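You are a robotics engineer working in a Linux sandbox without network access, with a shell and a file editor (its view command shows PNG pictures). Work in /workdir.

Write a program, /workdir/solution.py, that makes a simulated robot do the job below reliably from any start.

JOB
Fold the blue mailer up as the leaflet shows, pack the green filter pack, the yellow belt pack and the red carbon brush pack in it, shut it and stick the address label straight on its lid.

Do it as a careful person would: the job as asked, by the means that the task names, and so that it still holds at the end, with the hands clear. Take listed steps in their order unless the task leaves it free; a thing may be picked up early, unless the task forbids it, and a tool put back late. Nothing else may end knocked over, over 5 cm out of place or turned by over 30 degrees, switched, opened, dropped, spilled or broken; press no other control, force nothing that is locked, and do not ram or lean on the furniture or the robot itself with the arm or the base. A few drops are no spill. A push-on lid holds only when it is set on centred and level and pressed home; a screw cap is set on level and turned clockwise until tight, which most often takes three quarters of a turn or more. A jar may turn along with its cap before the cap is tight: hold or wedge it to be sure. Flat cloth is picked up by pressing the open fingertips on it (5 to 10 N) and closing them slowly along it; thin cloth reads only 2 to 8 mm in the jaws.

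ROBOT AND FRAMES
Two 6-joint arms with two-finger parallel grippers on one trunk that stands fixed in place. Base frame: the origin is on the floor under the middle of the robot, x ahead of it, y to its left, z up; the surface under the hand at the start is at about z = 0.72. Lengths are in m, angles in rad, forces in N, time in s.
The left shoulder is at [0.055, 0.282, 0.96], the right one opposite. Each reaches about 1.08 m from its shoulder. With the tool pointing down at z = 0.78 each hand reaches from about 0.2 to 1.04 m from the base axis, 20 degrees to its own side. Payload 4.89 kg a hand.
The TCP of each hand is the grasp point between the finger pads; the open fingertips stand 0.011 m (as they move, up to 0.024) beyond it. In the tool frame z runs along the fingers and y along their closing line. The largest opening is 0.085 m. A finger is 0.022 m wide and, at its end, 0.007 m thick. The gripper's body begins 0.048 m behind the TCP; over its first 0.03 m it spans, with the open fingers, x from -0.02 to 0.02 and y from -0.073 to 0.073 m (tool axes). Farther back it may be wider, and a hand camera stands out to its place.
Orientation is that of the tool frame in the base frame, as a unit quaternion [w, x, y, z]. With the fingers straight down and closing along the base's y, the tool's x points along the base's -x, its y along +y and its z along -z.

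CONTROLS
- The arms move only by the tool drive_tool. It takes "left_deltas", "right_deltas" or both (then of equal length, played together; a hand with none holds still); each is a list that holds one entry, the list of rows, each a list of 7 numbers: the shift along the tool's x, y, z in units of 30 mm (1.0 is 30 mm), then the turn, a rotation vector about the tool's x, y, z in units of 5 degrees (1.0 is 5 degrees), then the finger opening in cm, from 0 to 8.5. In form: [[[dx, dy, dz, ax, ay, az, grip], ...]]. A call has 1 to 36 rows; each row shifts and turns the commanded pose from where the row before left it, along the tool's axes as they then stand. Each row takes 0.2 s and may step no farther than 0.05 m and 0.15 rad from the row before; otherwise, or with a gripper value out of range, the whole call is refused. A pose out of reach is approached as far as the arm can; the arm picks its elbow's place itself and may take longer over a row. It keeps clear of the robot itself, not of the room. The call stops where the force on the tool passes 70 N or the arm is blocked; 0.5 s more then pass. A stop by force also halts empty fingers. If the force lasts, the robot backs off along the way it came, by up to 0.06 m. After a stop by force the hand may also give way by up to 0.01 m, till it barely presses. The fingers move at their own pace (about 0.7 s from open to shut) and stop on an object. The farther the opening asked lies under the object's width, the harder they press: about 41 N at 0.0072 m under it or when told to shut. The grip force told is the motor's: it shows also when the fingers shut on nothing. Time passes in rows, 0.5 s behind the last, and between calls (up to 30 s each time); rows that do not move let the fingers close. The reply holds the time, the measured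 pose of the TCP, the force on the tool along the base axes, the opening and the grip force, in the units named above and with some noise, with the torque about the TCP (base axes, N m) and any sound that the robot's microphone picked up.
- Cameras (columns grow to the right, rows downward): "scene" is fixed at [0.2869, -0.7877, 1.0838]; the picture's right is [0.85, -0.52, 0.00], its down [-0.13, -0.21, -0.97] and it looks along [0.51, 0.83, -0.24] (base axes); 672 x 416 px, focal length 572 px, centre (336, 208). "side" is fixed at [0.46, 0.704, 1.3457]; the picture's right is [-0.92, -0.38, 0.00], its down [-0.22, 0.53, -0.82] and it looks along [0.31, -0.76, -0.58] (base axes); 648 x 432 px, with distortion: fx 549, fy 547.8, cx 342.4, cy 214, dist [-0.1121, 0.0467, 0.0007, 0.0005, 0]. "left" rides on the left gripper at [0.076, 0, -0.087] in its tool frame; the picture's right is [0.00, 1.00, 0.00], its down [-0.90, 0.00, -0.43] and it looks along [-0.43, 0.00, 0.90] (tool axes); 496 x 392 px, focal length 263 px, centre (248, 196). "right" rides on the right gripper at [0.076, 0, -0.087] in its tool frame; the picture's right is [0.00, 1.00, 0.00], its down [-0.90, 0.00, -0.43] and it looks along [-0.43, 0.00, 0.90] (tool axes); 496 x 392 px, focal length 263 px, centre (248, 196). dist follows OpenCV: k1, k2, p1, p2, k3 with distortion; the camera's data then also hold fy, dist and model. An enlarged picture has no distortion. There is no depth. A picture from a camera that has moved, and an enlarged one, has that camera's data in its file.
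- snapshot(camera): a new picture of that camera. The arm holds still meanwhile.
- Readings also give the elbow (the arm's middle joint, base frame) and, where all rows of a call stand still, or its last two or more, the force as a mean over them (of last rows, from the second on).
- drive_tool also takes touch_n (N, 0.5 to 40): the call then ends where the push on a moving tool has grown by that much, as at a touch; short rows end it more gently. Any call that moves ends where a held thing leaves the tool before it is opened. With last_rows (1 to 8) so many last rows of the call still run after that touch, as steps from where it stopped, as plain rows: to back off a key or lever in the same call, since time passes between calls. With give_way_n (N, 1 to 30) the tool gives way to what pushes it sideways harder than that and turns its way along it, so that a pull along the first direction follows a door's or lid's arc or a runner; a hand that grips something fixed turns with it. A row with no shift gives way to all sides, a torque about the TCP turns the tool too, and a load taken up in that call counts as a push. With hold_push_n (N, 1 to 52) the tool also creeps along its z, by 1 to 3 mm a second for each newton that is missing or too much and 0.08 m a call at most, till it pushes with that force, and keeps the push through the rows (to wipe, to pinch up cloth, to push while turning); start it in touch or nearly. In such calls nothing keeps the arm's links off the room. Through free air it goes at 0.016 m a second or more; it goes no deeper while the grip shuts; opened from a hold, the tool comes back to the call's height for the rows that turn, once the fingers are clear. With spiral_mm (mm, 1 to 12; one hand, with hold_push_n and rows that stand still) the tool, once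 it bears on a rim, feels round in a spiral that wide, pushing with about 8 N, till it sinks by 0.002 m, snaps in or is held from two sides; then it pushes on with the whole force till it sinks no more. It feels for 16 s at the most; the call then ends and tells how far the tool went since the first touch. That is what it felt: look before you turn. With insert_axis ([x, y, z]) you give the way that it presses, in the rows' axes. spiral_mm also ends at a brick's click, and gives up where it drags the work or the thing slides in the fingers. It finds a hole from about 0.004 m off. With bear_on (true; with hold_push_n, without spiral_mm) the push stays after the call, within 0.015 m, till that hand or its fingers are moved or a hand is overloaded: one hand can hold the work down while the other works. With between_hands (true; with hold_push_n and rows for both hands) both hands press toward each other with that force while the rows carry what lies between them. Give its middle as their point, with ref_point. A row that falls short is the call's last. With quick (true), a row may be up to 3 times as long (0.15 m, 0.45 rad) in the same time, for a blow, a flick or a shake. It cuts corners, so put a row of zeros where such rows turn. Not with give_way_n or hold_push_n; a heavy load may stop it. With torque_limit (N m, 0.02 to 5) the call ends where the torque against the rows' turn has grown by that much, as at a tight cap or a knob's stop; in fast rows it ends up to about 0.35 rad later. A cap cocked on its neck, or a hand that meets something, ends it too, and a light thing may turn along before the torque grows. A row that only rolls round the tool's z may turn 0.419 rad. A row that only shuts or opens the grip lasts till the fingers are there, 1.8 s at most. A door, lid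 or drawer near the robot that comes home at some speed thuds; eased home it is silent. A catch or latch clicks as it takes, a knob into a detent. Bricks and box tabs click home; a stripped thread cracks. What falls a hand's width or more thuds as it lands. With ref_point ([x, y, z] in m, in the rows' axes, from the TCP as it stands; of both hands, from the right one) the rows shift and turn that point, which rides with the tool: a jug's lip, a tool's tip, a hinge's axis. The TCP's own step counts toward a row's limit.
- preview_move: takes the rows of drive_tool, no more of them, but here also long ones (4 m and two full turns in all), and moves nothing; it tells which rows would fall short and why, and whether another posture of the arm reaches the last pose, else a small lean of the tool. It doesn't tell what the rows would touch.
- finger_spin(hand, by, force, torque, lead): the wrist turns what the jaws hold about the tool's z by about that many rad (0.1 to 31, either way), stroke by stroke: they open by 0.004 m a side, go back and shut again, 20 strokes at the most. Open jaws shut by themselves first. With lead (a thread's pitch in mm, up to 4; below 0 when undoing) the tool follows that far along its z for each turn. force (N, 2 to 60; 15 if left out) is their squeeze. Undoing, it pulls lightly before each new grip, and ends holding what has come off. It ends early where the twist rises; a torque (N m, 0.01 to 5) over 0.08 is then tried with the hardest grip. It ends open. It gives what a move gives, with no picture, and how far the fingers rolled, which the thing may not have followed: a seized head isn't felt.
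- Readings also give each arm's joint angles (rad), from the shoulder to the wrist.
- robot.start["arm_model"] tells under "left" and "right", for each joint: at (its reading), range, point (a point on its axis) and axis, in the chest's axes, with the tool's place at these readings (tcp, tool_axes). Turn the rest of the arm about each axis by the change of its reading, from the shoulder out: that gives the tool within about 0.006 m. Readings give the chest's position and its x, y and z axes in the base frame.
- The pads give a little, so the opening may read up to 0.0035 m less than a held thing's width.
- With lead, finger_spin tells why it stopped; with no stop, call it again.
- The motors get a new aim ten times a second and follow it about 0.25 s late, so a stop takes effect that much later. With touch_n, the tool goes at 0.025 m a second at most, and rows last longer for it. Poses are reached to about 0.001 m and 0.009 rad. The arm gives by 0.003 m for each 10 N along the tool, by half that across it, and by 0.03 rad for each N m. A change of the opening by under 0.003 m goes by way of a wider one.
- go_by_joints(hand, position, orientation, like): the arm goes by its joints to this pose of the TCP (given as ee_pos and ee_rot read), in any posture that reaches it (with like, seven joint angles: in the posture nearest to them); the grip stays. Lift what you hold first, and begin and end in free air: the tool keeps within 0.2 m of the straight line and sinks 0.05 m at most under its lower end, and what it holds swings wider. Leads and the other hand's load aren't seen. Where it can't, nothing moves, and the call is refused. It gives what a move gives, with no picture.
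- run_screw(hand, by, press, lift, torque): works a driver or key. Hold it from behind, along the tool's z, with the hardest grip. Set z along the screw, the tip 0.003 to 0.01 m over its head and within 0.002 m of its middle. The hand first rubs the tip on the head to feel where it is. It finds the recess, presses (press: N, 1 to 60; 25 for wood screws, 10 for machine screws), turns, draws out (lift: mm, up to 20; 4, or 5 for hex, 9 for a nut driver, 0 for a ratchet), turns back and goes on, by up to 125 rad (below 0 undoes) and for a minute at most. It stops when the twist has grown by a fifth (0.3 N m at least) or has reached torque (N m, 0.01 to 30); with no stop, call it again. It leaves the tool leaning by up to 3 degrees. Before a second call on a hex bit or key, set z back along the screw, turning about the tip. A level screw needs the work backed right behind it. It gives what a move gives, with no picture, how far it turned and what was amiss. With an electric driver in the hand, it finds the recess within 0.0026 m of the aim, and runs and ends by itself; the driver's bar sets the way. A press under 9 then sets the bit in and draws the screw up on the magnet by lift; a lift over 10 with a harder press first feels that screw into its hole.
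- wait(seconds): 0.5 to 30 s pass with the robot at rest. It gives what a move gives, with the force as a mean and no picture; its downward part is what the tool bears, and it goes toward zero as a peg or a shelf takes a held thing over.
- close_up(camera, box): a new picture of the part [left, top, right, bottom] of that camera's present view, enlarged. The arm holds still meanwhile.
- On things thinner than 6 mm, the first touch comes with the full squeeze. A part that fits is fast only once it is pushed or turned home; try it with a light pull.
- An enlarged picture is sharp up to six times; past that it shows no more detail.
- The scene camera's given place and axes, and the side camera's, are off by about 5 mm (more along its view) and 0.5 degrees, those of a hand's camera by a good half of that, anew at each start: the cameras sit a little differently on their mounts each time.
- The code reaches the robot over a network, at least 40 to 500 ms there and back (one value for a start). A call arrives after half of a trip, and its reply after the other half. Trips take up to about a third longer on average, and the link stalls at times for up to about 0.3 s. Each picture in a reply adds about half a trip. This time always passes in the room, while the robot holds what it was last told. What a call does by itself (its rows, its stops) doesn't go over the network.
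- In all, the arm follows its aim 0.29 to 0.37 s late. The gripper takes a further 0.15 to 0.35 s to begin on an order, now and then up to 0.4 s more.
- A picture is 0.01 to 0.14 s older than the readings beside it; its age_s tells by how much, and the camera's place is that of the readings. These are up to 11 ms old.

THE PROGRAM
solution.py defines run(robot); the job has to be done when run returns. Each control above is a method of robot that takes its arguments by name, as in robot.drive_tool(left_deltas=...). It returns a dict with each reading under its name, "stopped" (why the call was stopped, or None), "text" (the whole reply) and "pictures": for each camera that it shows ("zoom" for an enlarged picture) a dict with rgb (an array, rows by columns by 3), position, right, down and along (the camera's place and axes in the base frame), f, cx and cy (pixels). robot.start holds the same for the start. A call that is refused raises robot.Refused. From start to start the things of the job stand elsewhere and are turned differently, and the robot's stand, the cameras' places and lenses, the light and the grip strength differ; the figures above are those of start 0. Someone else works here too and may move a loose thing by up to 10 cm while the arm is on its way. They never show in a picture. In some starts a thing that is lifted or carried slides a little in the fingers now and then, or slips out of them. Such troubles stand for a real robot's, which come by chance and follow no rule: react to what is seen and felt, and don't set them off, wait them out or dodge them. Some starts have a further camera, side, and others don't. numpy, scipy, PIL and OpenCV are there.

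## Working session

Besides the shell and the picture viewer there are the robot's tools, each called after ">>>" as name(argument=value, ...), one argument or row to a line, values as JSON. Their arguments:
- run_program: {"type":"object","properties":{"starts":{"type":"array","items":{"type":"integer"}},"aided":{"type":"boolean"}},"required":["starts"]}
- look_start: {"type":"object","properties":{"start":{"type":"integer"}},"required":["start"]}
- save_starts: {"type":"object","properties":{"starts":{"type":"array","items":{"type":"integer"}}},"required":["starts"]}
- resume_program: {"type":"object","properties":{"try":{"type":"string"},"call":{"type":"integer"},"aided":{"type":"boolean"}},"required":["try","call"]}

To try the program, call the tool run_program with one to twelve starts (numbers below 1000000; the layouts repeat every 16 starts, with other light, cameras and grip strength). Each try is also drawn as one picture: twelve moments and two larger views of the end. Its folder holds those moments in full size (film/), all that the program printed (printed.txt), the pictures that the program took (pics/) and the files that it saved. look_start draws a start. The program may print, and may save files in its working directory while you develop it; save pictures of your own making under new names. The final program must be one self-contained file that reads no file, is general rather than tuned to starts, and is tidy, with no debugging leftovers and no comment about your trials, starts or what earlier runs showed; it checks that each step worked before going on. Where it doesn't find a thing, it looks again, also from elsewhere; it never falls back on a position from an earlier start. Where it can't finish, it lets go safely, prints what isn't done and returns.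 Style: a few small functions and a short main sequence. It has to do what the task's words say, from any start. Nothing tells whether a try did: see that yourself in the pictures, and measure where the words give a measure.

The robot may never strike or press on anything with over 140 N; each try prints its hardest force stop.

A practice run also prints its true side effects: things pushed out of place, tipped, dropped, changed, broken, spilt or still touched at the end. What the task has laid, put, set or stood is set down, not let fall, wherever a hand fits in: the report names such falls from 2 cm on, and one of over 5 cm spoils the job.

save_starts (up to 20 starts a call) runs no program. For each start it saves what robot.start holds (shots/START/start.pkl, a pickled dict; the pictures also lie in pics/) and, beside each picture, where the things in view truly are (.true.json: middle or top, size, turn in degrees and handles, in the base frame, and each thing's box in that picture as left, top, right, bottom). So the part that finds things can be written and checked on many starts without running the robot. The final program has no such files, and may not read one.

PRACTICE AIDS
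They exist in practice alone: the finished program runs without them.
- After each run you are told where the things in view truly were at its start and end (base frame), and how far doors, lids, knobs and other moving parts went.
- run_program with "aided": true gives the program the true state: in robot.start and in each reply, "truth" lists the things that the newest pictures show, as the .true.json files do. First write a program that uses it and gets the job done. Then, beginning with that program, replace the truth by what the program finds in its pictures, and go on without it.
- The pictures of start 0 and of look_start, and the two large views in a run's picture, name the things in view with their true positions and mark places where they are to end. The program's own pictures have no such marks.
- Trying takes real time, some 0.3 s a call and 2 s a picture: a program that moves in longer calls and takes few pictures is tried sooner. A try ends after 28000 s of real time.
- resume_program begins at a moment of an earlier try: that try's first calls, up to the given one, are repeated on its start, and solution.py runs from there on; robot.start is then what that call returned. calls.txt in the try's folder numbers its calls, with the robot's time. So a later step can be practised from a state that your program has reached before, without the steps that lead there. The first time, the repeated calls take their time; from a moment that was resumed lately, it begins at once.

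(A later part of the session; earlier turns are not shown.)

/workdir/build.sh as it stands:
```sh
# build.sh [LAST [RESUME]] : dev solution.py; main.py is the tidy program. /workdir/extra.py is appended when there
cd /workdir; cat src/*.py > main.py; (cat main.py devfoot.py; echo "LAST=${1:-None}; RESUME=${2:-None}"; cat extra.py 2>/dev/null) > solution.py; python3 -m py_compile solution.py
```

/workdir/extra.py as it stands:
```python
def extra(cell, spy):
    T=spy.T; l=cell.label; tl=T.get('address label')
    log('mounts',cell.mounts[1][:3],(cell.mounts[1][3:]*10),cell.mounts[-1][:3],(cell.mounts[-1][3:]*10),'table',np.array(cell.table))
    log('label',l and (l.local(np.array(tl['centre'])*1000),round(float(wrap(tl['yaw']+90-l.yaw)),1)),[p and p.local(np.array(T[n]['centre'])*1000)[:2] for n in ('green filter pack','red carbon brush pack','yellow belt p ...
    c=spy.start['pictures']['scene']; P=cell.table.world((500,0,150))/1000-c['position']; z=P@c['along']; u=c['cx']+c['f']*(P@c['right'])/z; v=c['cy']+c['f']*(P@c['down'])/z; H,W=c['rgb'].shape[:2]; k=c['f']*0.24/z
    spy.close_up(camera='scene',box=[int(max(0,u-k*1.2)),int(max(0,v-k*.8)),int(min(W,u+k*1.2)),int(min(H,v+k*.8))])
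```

>>> run_program(
  starts=[1,2,8,11,12,14],
  aided=true,
)

```text
start 1: the program ran to its end; ended at 19 s after 10 calls; force stops 0; side effects: none; picture: runs/055_start1/film.png
truly, at the start (base frame, m): blue mailer middle [0.741, -0.013, 0.721], turned -69.0 degrees; green filter pack middle [0.719, 0.281, 0.729], turned 59.0 degrees; blue mailer inside top [0.745, -0.012, 0.723], turned -69.0 degrees; yellow belt pack middle [0.877, 0.22, 0.728], turned 165.0 degrees; red carbon brush pack middle [0.879, 0.302, 0.729], turned 55.0 degrees; address label middle [0.92, -0.245, 0.795], turned -100.0 degrees; blue mailer left inner wall middle [0.671, 0.173, 0.721], turned to 0.0 degrees (shut 90.0, open 0.0); blue mailer left wall top middle [0.683, 0.141, 0.721], turned to 0.0 degrees (shut 90.0, open 0.0); blue mailer right front ear middle [0.705, -0.154, 0.721], turned to -0.0 degrees (shut 90.0, open 0.0); blue mailer left outer wall middle [0.696, 0.108, 0.721], turned to -0.0 degrees (shut 90.0, open 0.0); blue mailer left back ear middle [0.778, 0.127, 0.721], turned to 0.0 degrees (shut 90.0, open 0.0); blue mailer left front ear middle [0.621, 0.068, 0.721], turned to -0.0 degrees (shut 90.0, open 0.0); blue mailer right wall top middle [0.8, -0.168, 0.721], turned to 0.0 degrees (shut 90.0, open 0.0); blue mailer front wall middle [0.662, -0.043, 0.721], turned to -0.0 degrees (shut 90.0, open 0.0); blue mailer right inner wall middle [0.812, -0.2, 0.721], turned to 0.0 degrees (shut 90.0, open 0.0); blue mailer right outer wall middle [0.787, -0.135, 0.721], turned to -0.0 degrees (shut 90.0, open 0.0)
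truly, at the end (base frame, m): blue mailer middle [0.741, -0.013, 0.721], turned -69.0 degrees; green filter pack middle [0.719, 0.281, 0.729], turned 59.0 degrees; blue mailer inside top [0.745, -0.012, 0.723], turned -69.0 degrees; yellow belt pack middle [0.877, 0.22, 0.728], turned 165.0 degrees; red carbon brush pack middle [0.879, 0.302, 0.729], turned 55.0 degrees; address label middle [0.92, -0.245, 0.795], turned -100.0 degrees; blue mailer right inner wall middle [0.812, -0.2, 0.721], turned to 0.0 degrees (shut 90.0, open 0.0); label feeder middle [0.967, -0.253, 0.757], turned -100.0 degrees; blue mailer right wall top middle [0.8, -0.168, 0.721], turned to 0.0 degrees (shut 90.0, open 0.0); blue mailer left lid wing middle [0.86, 0.149, 0.721], turned to 0.0 degrees (shut 90.0, open 0.0); blue mailer left back ear middle [0.778, 0.127, 0.721], turned to 0.0 degrees (shut 90.0, open 0.0); blue mailer right outer wall middle [0.787, -0.135, 0.721], turned to -0.0 degrees (shut 90.0, open 0.0); blue mailer left inner wall middle [0.671, 0.173, 0.721], turned to 0.0 degrees (shut 90.0, open 0.0); blue mailer right front ear middle [0.705, -0.154, 0.721], turned to -0.0 degrees (shut 90.0, open 0.0); blue mailer left wall top middle [0.683, 0.141, 0.721], turned to 0.0 degrees (shut 90.0, open 0.0); blue mailer left outer wall middle [0.696, 0.108, 0.721], turned to -0.0 degrees (shut 90.0, open 0.0)
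truly, parts that move: blue mailer left inner wall turns from 90 (shut) to 0 (open) degrees: 0 at the start, 0 to 0 on the way, 0 at the end; blue mailer left wall top turns from 90 (shut) to 0 (open) degrees: 0 at the start, 0 to 0 on the way, 0 at the end; blue mailer right front ear turns from 90 (shut) to 0 (open) degrees: -0 at the start, -0 to -0 on the way, -0 at the end; blue mailer left outer wall turns from 90 (shut) to 0 (open) degrees: -0 at the start, -0 to -0 on the way, -0 at the end; blue mailer left back ear turns from 90 (shut) to 0 (open) degrees: 0 at the start, 0 to 0 on the way, 0 at the end; blue mailer left front ear turns from 90 (shut) to 0 (open) degrees: -0 at the start, -0 to -0 on the way, -0 at the end; blue mailer right wall top turns from 90 (shut) to 0 (open) degrees: 0 at the start, 0 to 0 on the way, 0 at the end; blue mailer front wall turns from 90 (shut) to 0 (open) degrees: -0 at the start, -0 to -0 on the way, -0 at the end

start 2: the program ran to its end; ended at 20 s after 10 calls; force stops 0; side effects: none; picture: runs/055_start2/film.png
truly, at the start (base frame, m): blue mailer middle [0.745, 0.058, 0.721], turned -127.0 degrees; green filter pack middle [0.79, 0.37, 0.729], turned 119.0 degrees; blue mailer inside top [0.748, 0.055, 0.723], turned -127.0 degrees; yellow belt pack middle [0.92, 0.256, 0.728], turned 121.0 degrees; red carbon brush pack middle [1.009, 0.125, 0.729], turned -59.0 degrees; address label middle [0.83, -0.299, 0.795], turned -95.0 degrees; blue mailer right inner wall middle [0.625, -0.101, 0.721], turned to 0.0 degrees (shut 90.0, open 0.0); blue mailer left front ear middle [0.75, 0.202, 0.721], turned to -0.0 degrees (shut 90.0, open 0.0); blue mailer right wall top middle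 [0.646, -0.074, 0.721], turned to 0.0 degrees (shut 90.0, open 0.0); blue mailer right outer wall middle [0.667, -0.046, 0.721], turned to -0.0 degrees (shut 90.0, open 0.0); blue mailer right back ear middle [0.74, -0.087, 0.721], turned to 0.0 degrees (shut 90.0, open 0.0); blue mailer front wall middle [0.677, 0.109, 0.721], turned to 0.0 degrees (shut 90.0, open 0.0); blue mailer right lid wing middle [0.813, -0.132, 0.721], turned to 0.0 degrees (shut 90.0, open 0.0); blue mailer right front ear middle [0.607, 0.013, 0.721], turned to -0.0 degrees (shut 90.0, open 0.0); blue mailer left outer wall middle [0.823, 0.161, 0.721], turned to -0.0 degrees (shut 90.0, open 0.0); blue mailer left wall top middle [0.844, 0.189, 0.721], turned to 0.0 degrees (shut 90.0, open 0.0)
truly, at the end (base frame, m): blue mailer middle [0.745, 0.058, 0.721], turned -127.0 degrees; green filter pack middle [0.79, 0.37, 0.729], turned 119.0 degrees; blue mailer inside top [0.748, 0.055, 0.723], turned -127.0 degrees; yellow belt pack middle [0.92, 0.256, 0.728], turned 121.0 degrees; red carbon brush pack middle [1.009, 0.125, 0.729], turned -59.0 degrees; address label middle [0.83, -0.299, 0.795], turned -95.0 degrees; label feeder middle [0.878, -0.303, 0.757], turned -95.0 degrees; blue mailer right lid wing middle [0.813, -0.132, 0.721], turned to 0.0 degrees (shut 90.0, open 0.0); blue mailer left inner wall middle [0.865, 0.216, 0.721], turned to 0.0 degrees (shut 90.0, open 0.0); blue mailer left front ear middle [0.75, 0.202, 0.721], turned to -0.0 degrees (shut 90.0, open 0.0); blue mailer right back ear middle [0.74, -0.087, 0.721], turned to 0.0 degrees (shut 90.0, open 0.0); blue mailer left wall top middle [0.844, 0.189, 0.721], turned to 0.0 degrees (shut 90.0, open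 0.0); blue mailer left outer wall middle [0.823, 0.161, 0.721], turned to -0.0 degrees (shut 90.0, open 0.0); blue mailer tuck flap middle [0.943, -0.092, 0.721], turned to -0.0 degrees (shut 90.0, open 0.0); blue mailer lid middle [0.879, -0.044, 0.721], turned to -0.0 degrees (shut 90.0, open 0.0); blue mailer back wall middle [0.813, 0.006, 0.721], turned to -0.0 degrees (shut 90.0, open 0.0)
truly, parts that move: blue mailer right inner wall turns from 90 (shut) to 0 (open) degrees: 0 at the start, 0 to 0 on the way, 0 at the end; blue mailer left front ear turns from 90 (shut) to 0 (open) degrees: -0 at the start, -0 to -0 on the way, -0 at the end; blue mailer right wall top turns from 90 (shut) to 0 (open) degrees: 0 at the start, 0 to 0 on the way, 0 at the end; blue mailer right outer wall turns from 90 (shut) to 0 (open) degrees: -0 at the start, -0 to -0 on the way, -0 at the end; blue mailer right back ear turns from 90 (shut) to 0 (open) degrees: 0 at the start, 0 to 0 on the way, 0 at the end; blue mailer front wall turns from 90 (shut) to 0 (open) degrees: 0 at the start, 0 to 0 on the way, 0 at the end; blue mailer right lid wing turns from 90 (shut) to 0 (open) degrees: 0 at the start, 0 to 0 on the way, 0 at the end; blue mailer right front ear turns from 90 (shut) to 0 (open) degrees: -0 at the start, -0 to -0 on the way, -0 at the end

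start 8: the program ran to its end; ended at 19 s after 10 calls; force stops 0; side effects: none; picture: runs/055_start8/film.png
truly, at the start (base frame, m): blue mailer middle [0.763, 0.055, 0.721], turned -96.0 degrees; green filter pack middle [0.76, 0.425, 0.729], turned -19.0 degrees; blue mailer inside top [0.767, 0.055, 0.723], turned -96.0 degrees; yellow belt pack middle [1.048, 0.378, 0.728], turned -108.0 degrees; red carbon brush pack middle [0.964, 0.283, 0.729], turned 45.0 degrees; address label middle [1.009, -0.247, 0.795], turned -79.0 degrees; blue mailer right inner wall middle [0.743, -0.143, 0.721], turned to 0.0 degrees (shut 90.0, open 0.0); blue mailer right front ear middle [0.668, -0.054, 0.721], turned to -0.0 degrees (shut 90.0, open 0.0); blue mailer right wall top middle [0.747, -0.109, 0.721], turned to 0.0 degrees (shut 90.0, open 0.0); blue mailer right outer wall middle [0.75, -0.074, 0.721], turned to -0.0 degrees (shut 90.0, open 0.0); blue mailer left inner wall middle [0.784, 0.253, 0.721], turned to 0.0 degrees (shut 90.0, open 0.0); blue mailer left front ear middle [0.692, 0.182, 0.721], turned to -0.0 degrees (shut 90.0, open 0.0); blue mailer left wall top middle [0.78, 0.219, 0.721], turned to 0.0 degrees (shut 90.0, open 0.0); blue mailer left outer wall middle [0.777, 0.185, 0.721], turned to -0.0 degrees (shut 90.0, open 0.0); blue mailer right back ear middle [0.834, -0.071, 0.721], turned to 0.0 degrees (shut 90.0, open 0.0); blue mailer front wall middle [0.679, 0.064, 0.721], turned to -0.0 degrees (shut 90.0, open 0.0)
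truly, at the end (base frame, m): blue mailer middle [0.763, 0.055, 0.721], turned -96.0 degrees; green filter pack middle [0.76, 0.425, 0.729], turned -19.0 degrees; blue mailer inside top [0.767, 0.055, 0.723], turned -96.0 degrees; yellow belt pack middle [1.048, 0.378, 0.728], turned -108.0 degrees; red carbon brush pack middle [0.964, 0.283, 0.729], turned 45.0 degrees; address label middle [1.009, -0.247, 0.795], turned -79.0 degrees; blue mailer left inner wall middle [0.784, 0.253, 0.721], turned to 0.0 degrees (shut 90.0, open 0.0); blue mailer left wall top middle [0.78, 0.219, 0.721], turned to 0.0 degrees (shut 90.0, open 0.0); blue mailer right inner wall middle [0.743, -0.143, 0.721], turned to 0.0 degrees (shut 90.0, open 0.0); blue mailer right wall top middle [0.747, -0.109, 0.721], turned to 0.0 degrees (shut 90.0, open 0.0); blue mailer right back ear middle [0.834, -0.071, 0.721], turned to 0.0 degrees (shut 90.0, open 0.0); blue mailer left outer wall middle [0.777, 0.185, 0.721], turned to -0.0 degrees (shut 90.0, open 0.0); blue mailer left back ear middle [0.859, 0.165, 0.721], turned to 0.0 degrees (shut 90.0, open 0.0); blue mailer right outer wall middle [0.75, -0.074, 0.721], turned to -0.0 degrees (shut 90.0, open 0.0); blue mailer right lid wing middle [0.92, -0.072, 0.721], turned to 0.0 degrees (shut 90.0, open 0.0); blue mailer left front ear middle [0.692, 0.182, 0.721], turned to -0.0 degrees (shut 90.0, open 0.0)
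truly, parts that move: blue mailer right inner wall turns from 90 (shut) to 0 (open) degrees: 0 at the start, 0 to 0 on the way, 0 at the end; blue mailer right front ear turns from 90 (shut) to 0 (open) degrees: -0 at the start, -0 to -0 on the way, -0 at the end; blue mailer right wall top turns from 90 (shut) to 0 (open) degrees: 0 at the start, 0 to 0 on the way, 0 at the end; blue mailer right outer wall turns from 90 (shut) to 0 (open) degrees: -0 at the start, -0 to -0 on the way, -0 at the end; blue mailer left inner wall turns from 90 (shut) to 0 (open) degrees: 0 at the start, 0 to 0 on the way, 0 at the end; blue mailer left front ear turns from 90 (shut) to 0 (open) degrees: -0 at the start, -0 to -0 on the way, -0 at the end; blue mailer left wall top turns from 90 (shut) to 0 (open) degrees: 0 at the start, 0 to 0 on the way, 0 at the end; blue mailer left outer wall turns from 90 (shut) to 0 (open) degrees: -0 at the start, -0 to -0 on the way, -0 at the end

start 11: the program ran to its end; ended at 18 s after 10 calls; force stops 0; side effects: none; picture: runs/055_start11/film.png
truly, at the start (base frame, m): blue mailer middle [0.648, -0.106, 0.721], turned -77.0 degrees; green filter pack middle [0.462, 0.15, 0.729], turned 71.0 degrees; blue mailer inside top [0.652, -0.105, 0.723], turned -77.0 degrees; yellow belt pack middle [0.644, 0.342, 0.728], turned -124.0 degrees; red carbon brush pack middle [0.686, 0.23, 0.729], turned -66.0 degrees; address label middle [0.94, -0.314, 0.795], turned -49.0 degrees; blue mailer right inner wall middle [0.695, -0.3, 0.721], turned to 0.0 degrees (shut 90.0, open 0.0); blue mailer right wall top middle [0.687, -0.267, 0.721], turned to 0.0 degrees (shut 90.0, open 0.0); blue mailer right outer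 wall middle [0.679, -0.233, 0.721], turned to -0.0 degrees (shut 90.0, open 0.0); blue mailer right front ear middle [0.595, -0.241, 0.721], turned to -0.0 degrees (shut 90.0, open 0.0); blue mailer right back ear middle [0.757, -0.202, 0.721], turned to 0.0 degrees (shut 90.0, open 0.0); blue mailer left inner wall middle [0.602, 0.087, 0.721], turned to 0.0 degrees (shut 90.0, open 0.0); blue mailer right lid wing middle [0.838, -0.174, 0.721], turned to 0.0 degrees (shut 90.0, open 0.0); blue mailer left wall top middle [0.61, 0.054, 0.721], turned to 0.0 degrees (shut 90.0, open 0.0); blue mailer front wall middle [0.566, -0.126, 0.721], turned to 0.0 degrees (shut 90.0, open 0.0); blue mailer back wall middle [0.731, -0.086, 0.721], turned to -0.0 degrees (shut 90.0, open 0.0)
truly, at the end (base frame, m): blue mailer middle [0.648, -0.106, 0.721], turned -77.0 degrees; green filter pack middle [0.462, 0.15, 0.729], turned 71.0 degrees; blue mailer inside top [0.652, -0.105, 0.723], turned -77.0 degrees; yellow belt pack middle [0.644, 0.342, 0.728], turned -124.0 degrees; red carbon brush pack middle [0.686, 0.23, 0.729], turned -66.0 degrees; address label middle [0.94, -0.314, 0.795], turned -49.0 degrees; label feeder middle [0.976, -0.282, 0.757], turned -49.0 degrees; blue mailer right lid wing middle [0.838, -0.174, 0.721], turned to 0.0 degrees (shut 90.0, open 0.0); blue mailer left inner wall middle [0.602, 0.087, 0.721], turned to 0.0 degrees (shut 90.0, open 0.0); blue mailer left wall top middle [0.61, 0.054, 0.721], turned to 0.0 degrees (shut 90.0, open 0.0); blue mailer right back ear middle [0.757, -0.202, 0.721], turned to 0.0 degrees (shut 90.0, open 0.0); blue mailer left front ear middle [0.539, -0.01, 0.721], turned to -0.0 degrees (shut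 90.0, open 0.0); blue mailer left outer wall middle [0.618, 0.02, 0.721], turned to -0.0 degrees (shut 90.0, open 0.0); blue mailer lid middle [0.812, -0.067, 0.721], turned to -0.0 degrees (shut 90.0, open 0.0); blue mailer tuck flap middle [0.89, -0.048, 0.721], turned to -0.0 degrees (shut 90.0, open 0.0); blue mailer right inner wall middle [0.695, -0.3, 0.721], turned to 0.0 degrees (shut 90.0, open 0.0)
truly, parts that move: blue mailer right inner wall turns from 90 (shut) to 0 (open) degrees: 0 at the start, 0 to 0 on the way, 0 at the end; blue mailer right wall top turns from 90 (shut) to 0 (open) degrees: 0 at the start, 0 to 0 on the way, 0 at the end; blue mailer right outer wall turns from 90 (shut) to 0 (open) degrees: -0 at the start, -0 to -0 on the way, -0 at the end; blue mailer right front ear turns from 90 (shut) to 0 (open) degrees: -0 at the start, -0 to -0 on the way, -0 at the end; blue mailer right back ear turns from 90 (shut) to 0 (open) degrees: 0 at the start, 0 to 0 on the way, 0 at the end; blue mailer left inner wall turns from 90 (shut) to 0 (open) degrees: 0 at the start, 0 to 0 on the way, 0 at the end; blue mailer right lid wing turns from 90 (shut) to 0 (open) degrees: 0 at the start, 0 to 0 on the way, 0 at the end; blue mailer left wall top turns from 90 (shut) to 0 (open) degrees: 0 at the start, 0 to 0 on the way, 0 at the end

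start 12: the program ran to its end; ended at 21 s after 10 calls; force stops 0; side effects: none; picture: runs/055_start12/film.png
truly, at the start (base frame, m): blue mailer middle [0.576, -0.161, 0.721], turned -57.0 degrees; green filter pack middle [0.604, 0.23, 0.729], turned -31.0 degrees; blue mailer inside top [0.579, -0.158, 0.723], turned -57.0 degrees; yellow belt pack middle [0.575, 0.094, 0.728], turned 116.0 degrees; red carbon brush pack middle [0.346, 0.036, 0.729], turned 64.0 degrees; address label middle [0.873, -0.241, 0.795], turned -62.0 degrees; blue mailer right front ear middle [0.571, -0.306, 0.721], turned to -0.0 degrees (shut 90.0, open 0.0); blue mailer right outer wall middle [0.648, -0.269, 0.721], turned to -0.0 degrees (shut 90.0, open 0.0); blue mailer right wall top middle [0.667, -0.298, 0.721], turned to 0.0 degrees (shut 90.0, open 0.0); blue mailer right inner wall middle [0.686, -0.327, 0.721], turned to 0.0 degrees (shut 90.0, open 0.0); blue mailer left lid wing middle [0.656, 0.024, 0.721], turned to 0.0 degrees (shut 90.0, open 0.0); blue mailer right back ear middle [0.711, -0.214, 0.721], turned to 0.0 degrees (shut 90.0, open 0.0); blue mailer front wall middle [0.505, -0.207, 0.721], turned to 0.0 degrees (shut 90.0, open 0.0); blue mailer left back ear middle [0.581, -0.016, 0.721], turned to 0.0 degrees (shut 90.0, open 0.0); leaflet middle [0.87, 0.077, 0.869], turned -44.0 degrees; blue mailer left inner wall middle [0.467, 0.006, 0.721], turned to 0.0 degrees (shut 90.0, open 0.0)
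truly, at the end (base frame, m): blue mailer middle [0.576, -0.161, 0.721], turned -57.0 degrees; green filter pack middle [0.604, 0.23, 0.729], turned -31.0 degrees; blue mailer inside top [0.579, -0.158, 0.723], turned -57.0 degrees; yellow belt pack middle [0.575, 0.094, 0.728], turned 116.0 degrees; red carbon brush pack middle [0.346, 0.036, 0.729], turned 64.0 degrees; address label middle [0.873, -0.241, 0.795], turned -62.0 degrees; label feeder middle [0.915, -0.218, 0.757], turned -62.0 degrees; blue mailer left inner wall middle [0.467, 0.006, 0.721], turned to 0.0 degrees (shut 90.0, open 0.0); blue mailer left wall top middle [0.485, -0.023, 0.721], turned to 0.0 degrees (shut 90.0, open 0.0); blue mailer right inner wall middle [0.686, -0.327, 0.721], turned to 0.0 degrees (shut 90.0, open 0.0); blue mailer right back ear middle [0.711, -0.214, 0.721], turned to 0.0 degrees (shut 90.0, open 0.0); blue mailer right wall top middle [0.667, -0.298, 0.721], turned to 0.0 degrees (shut 90.0, open 0.0); blue mailer right lid wing middle [0.777, -0.16, 0.721], turned to 0.0 degrees (shut 90.0, open 0.0); blue mailer left outer wall middle [0.505, -0.052, 0.721], turned to -0.0 degrees (shut 90.0, open 0.0); blue mailer right outer wall middle [0.648, -0.269, 0.721], turned to -0.0 degrees (shut 90.0, open 0.0); blue mailer left back ear middle [0.581, -0.016, 0.721], turned to 0.0 degrees (shut 90.0, open 0.0)
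truly, parts that move: blue mailer right front ear turns from 90 (shut) to 0 (open) degrees: -0 at the start, -0 to -0 on the way, -0 at the end; blue mailer right outer wall turns from 90 (shut) to 0 (open) degrees: -0 at the start, -0 to -0 on the way, -0 at the end; blue mailer right wall top turns from 90 (shut) to 0 (open) degrees: 0 at the start, 0 to 0 on the way, 0 at the end; blue mailer right inner wall turns from 90 (shut) to 0 (open) degrees: 0 at the start, 0 to 0 on the way, 0 at the end; blue mailer left lid wing turns from 90 (shut) to 0 (open) degrees: 0 at the start, 0 to 0 on the way, 0 at the end; blue mailer right back ear turns from 90 (shut) to 0 (open) degrees: 0 at the start, 0 to 0 on the way, 0 at the end; blue mailer front wall turns from 90 (shut) to 0 (open) degrees: 0 at the start, 0 to 0 on the way, 0 at the end; blue mailer left back ear turns from 90 (shut) to 0 (open) degrees: 0 at the start, 0 to 0 on the way, 0 at the end

start 14: the program ran to its end; ended at 23 s after 10 calls; force stops 0; side effects: none; picture: runs/055_start14/film.png
truly, at the start (base frame, m): blue mailer middle [0.732, 0.098, 0.721], turned -74.0 degrees; green filter pack middle [0.871, 0.426, 0.729], turned 87.0 degrees; blue mailer inside top [0.736, 0.099, 0.723], turned -74.0 degrees; yellow belt pack middle [0.669, 0.439, 0.728], turned -99.0 degrees; red carbon brush pack middle [0.819, 0.322, 0.729], turned 169.0 degrees; address label middle [0.771, -0.206, 0.795], turned -113.0 degrees; blue mailer right front ear middle [0.683, -0.038, 0.721], turned to -0.0 degrees (shut 90.0, open 0.0); blue mailer front wall middle [0.65, 0.076, 0.721], turned to 0.0 degrees (shut 90.0, open 0.0); blue mailer right outer wall middle [0.767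, -0.027, 0.721], turned to -0.0 degrees (shut 90.0, open 0.0); blue mailer right wall top middle [0.776, -0.06, 0.721], turned to 0.0 degrees (shut 90.0, open 0.0); blue mailer right inner wall middle [0.786, -0.093, 0.721], turned to 0.0 degrees (shut 90.0, open 0.0); blue mailer left inner wall middle [0.678, 0.29, 0.721], turned to 0.0 degrees (shut 90.0, open 0.0); label feeder middle [0.815, -0.225, 0.757], turned -113.0 degrees; blue mailer left wall top middle [0.688, 0.257, 0.721], turned to 0.0 degrees (shut 90.0, open 0.0); blue mailer left front ear middle [0.62, 0.19, 0.721], turned to -0.0 degrees (shut 90.0, open 0.0); blue mailer left outer wall middle [0.697, 0.224, 0.721], turned to -0.0 degrees (shut 90.0, open 0.0)
truly, at the end (base frame, m): blue mailer middle [0.732, 0.098, 0.721], turned -74.0 degrees; green filter pack middle [0.871, 0.426, 0.729], turned 87.0 degrees; blue mailer inside top [0.736, 0.099, 0.723], turned -74.0 degrees; yellow belt pack middle [0.669, 0.439, 0.728], turned -99.0 degrees; red carbon brush pack middle [0.819, 0.322, 0.729], turned 169.0 degrees; address label middle [0.771, -0.206, 0.795], turned -113.0 degrees; label feeder middle [0.815, -0.225, 0.757], turned -113.0 degrees; blue mailer right inner wall middle [0.786, -0.093, 0.721], turned to 0.0 degrees (shut 90.0, open 0.0); blue mailer right wall top middle [0.776, -0.06, 0.721], turned to 0.0 degrees (shut 90.0, open 0.0); blue mailer left back ear middle [0.781, 0.235, 0.721], turned to 0.0 degrees (shut 90.0, open 0.0); blue mailer left lid wing middle [0.865, 0.25, 0.721], turned to 0.0 degrees (shut 90.0, open 0.0); blue mailer left inner wall middle [0.678, 0.29, 0.721], turned to 0.0 degrees (shut 90.0, open 0.0); blue mailer right outer wall middle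 [0.767, -0.027, 0.721], turned to -0.0 degrees (shut 90.0, open 0.0); blue mailer left wall top middle [0.688, 0.257, 0.721], turned to 0.0 degrees (shut 90.0, open 0.0); blue mailer right front ear middle [0.683, -0.038, 0.721], turned to -0.0 degrees (shut 90.0, open 0.0); blue mailer left outer wall middle [0.697, 0.224, 0.721], turned to -0.0 degrees (shut 90.0, open 0.0)
truly, parts that move: blue mailer right front ear turns from 90 (shut) to 0 (open) degrees: -0 at the start, -0 to -0 on the way, -0 at the end; blue mailer front wall turns from 90 (shut) to 0 (open) degrees: 0 at the start, 0 to 0 on the way, 0 at the end; blue mailer right outer wall turns from 90 (shut) to 0 (open) degrees: -0 at the start, -0 to -0 on the way, -0 at the end; blue mailer right wall top turns from 90 (shut) to 0 (open) degrees: 0 at the start, 0 to 0 on the way, 0 at the end; blue mailer right inner wall turns from 90 (shut) to 0 (open) degrees: 0 at the start, 0 to 0 on the way, 0 at the end; blue mailer left inner wall turns from 90 (shut) to 0 (open) degrees: 0 at the start, 0 to 0 on the way, 0 at the end; blue mailer left wall top turns from 90 (shut) to 0 (open) degrees: 0 at the start, 0 to 0 on the way, 0 at the end; blue mailer left front ear turns from 90 (shut) to 0 (open) degrees: -0 at the start, -0 to -0 on the way, -0 at the end
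```

```bash
cd /workdir; for r in $(ls -d runs/* | tail -6); do echo $r $(stat -c %y $r/solution.py $r/log.txt | cut -c12-19); grep -v '^#' $r/log.txt | cut -c1-250; done; cat $r/log.txt | head; nproc; uptime
```

```text
runs/055_start1 13:59:54 14:00:13
STEP 0 find the things (call 0)
   == find the things #9 real 18 box [741.  -14.4 718.5  20.7] 
      TRUE off [0.5 1.3 1. ] yaw 0.3 tilt 0 
mounts [-0.5 -1.3 -3.2] [-1.2  0.1  1.3] [ 0.4 -1.   2.3] [ 0.9 -2.2 -1.4] table [609.  -14.9 718.5   0.2]
label (array([-2.6, -0.6,  1.5]), 0.2) [array([-0.3, -0.9]), array([-0.3,  1.1]), array([-0.6, -0.4])]
runs/055_start11 13:59:26 13:59:51
STEP 0 find the things (call 0)
   == find the things #9 real 23 box [ 648.1 -106.1  718.9   13.4] 
      TRUE off [-0.   0.1  0.6] yaw -0.4 tilt 0 
mounts [ 0.6 -1.2  1.4] [ 0.9  0.4 -2.1] [ 0.1 -3.8 -4.6] [-2.3 -0.8  0.7] table [ 559.5 -192.9  718.9   44.4]
label (array([-0.3,  0.7,  0.8]), 0.1) [array([ 0.3, -0.4]), array([-0.3,  1.8]), array([-1.1, -0.5])]
runs/055_start12 13:59:55 14:00:14
STEP 0 find the things (call 0)
   == find the things #9 real 19 box [ 575.6 -160.2  717.5   33.3] 
      TRUE off [-0.1 -0.9  2. ] yaw -0.3 tilt 0 
mounts [ 0.8  1.1 -6.5] [0.4 0.2 2.7] [1.  0.4 3.3] [-0.1  1.1  0.9] table [ 479.1 -256.   717.5   44.8]
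label (array([-1.3, -0.7,  2.4]), -0.7) [array([-0.7,  3.1]), array([-2.8, -2.7]), array([ 1.7, -2. ])]
runs/055_start14 13:59:25 13:59:53
STEP 0 find the things (call 0)
   == find the things #9 real 27 box [732.1  99.2 718.2  15.6] 
      TRUE off [-0.5 -1.2  1.3] yaw 0.4 tilt 0 
mounts [0.6 1.3 3.2] [ 1.3 -0.1  1.1] [-0.7  1.1 -4.5] [-0.1  1.   1.1] table [560.1  98.8 718.2   0.1]
label (array([-0.4, -0. ,  1.8]), 0.4) [array([-2. ,  0.9]), array([1. , 2.7]), array([-3.8, -0.1])]
runs/055_start2 13:59:27 13:59:53
STEP 0 find the things (call 0)
   == find the things #9 real 24 box [743.9  57.6 719.6 -36.9] 
      TRUE off [ 0.6  1.  -0.1] yaw -0.1 tilt 0 
mounts [-2.3 -0.8 -1.2] [-0.6 -0.9  2.1] [-1.2 -1.4  8.5] [ 0.6  1.1 -1.8] table [607.9  57.3 719.6   0.1]
label (array([-0.5,  1.4,  0.3]), -0.3) [array([0.9, 0.9]), array([-0.4,  1.9]), array([-0.5,  0.3])]
runs/055_start8 13:59:25 13:59:50
STEP 0 find the things (call 0)
   == find the things #9 real 24 box [762.6  55.2 719.2  -5.8] 
      TRUE off [ 0.4 -0.1  0.3] yaw -0.2 tilt 0 
mounts [-1.4 -0.6  1.4] [1.5 1.9 2.3] [ 0.8  0.7 -3.4] [ 1.7 -3.4  2.1] table [658.6  54.9 719.2   0.2]
label (array([-1.3,  0.9,  0.9]), 0.0) [array([-1.5,  1.4]), array([-0.7, -0.3]), array([-2.6,  1.2])]
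STEP 0 find the things (call 0)
#1 t=4 survey>look_round:511 L[-20.7 184.8 254.7] F[-0.3  0.4  0.5] g85.0 R[ -20.5 -184.   254.1] F[-0.6  0.9 -0.2] g85.0
#4 t=9 survey>look_round:511 L[  4.4 171.8 250.1] F[-0.3  0.3  0.5] g85.0 R[  37.2 -168.1  250.1] F[-0.3  0.6  0. ] g85.0
#7 t=13 survey>look_round:511 L[ 44.3 265.4 270.3] F[ 0.4  0.3 -0.7] g85.0 R[  94.2 -251.4  271.6] F[-0.5 -0.2  0.1] g85.0
   == find the things #9 real 24 box [762.6  55.2 719.2  -5.8] 
      TRUE off [ 0.4 -0.1  0.3] yaw -0.2 tilt 0 
mounts [-1.4 -0.6  1.4] [1.5 1.9 2.3] [ 0.8  0.7 -3.4] [ 1.7 -3.4  2.1] table [658.6  54.9 719.2   0.2]
label (array([-1.3,  0.9,  0.9]), 0.0) [array([-1.5,  1.4]), array([-0.7, -0.3]), array([-2.6,  1.2])]
2
 14:00:23 up  1:40,  0 users,  load average: 1.55, 0.61, 0.22
```

```bash
cd /workdir && ls && wc -l src/*.py steps.py paths.py geo.py dev.py kin.py devfoot.py extra.py build.sh
```

```text
__pycache__
base.py
build.sh
dev.py
devfoot.py
extra.py
geo.py
kin.py
last.sh
lay.py
main.py
mont.py
ortho0.png
paths.py
pics
proto.py
runs
sheet.sh
shots
solution.py
src
start0
steps.py
summ.py
t_ear.py
t_start.py
tail.sh
top.py
  195 src/a_base.py
  207 src/b_vision.py
   98 src/c_motion.py
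   44 src/d_survey.py
    7 src/z_main.py
  132 steps.py
   54 paths.py
   95 geo.py
  116 dev.py
   20 kin.py
   59 devfoot.py
    6 extra.py
    2 build.sh
 1035 total
```

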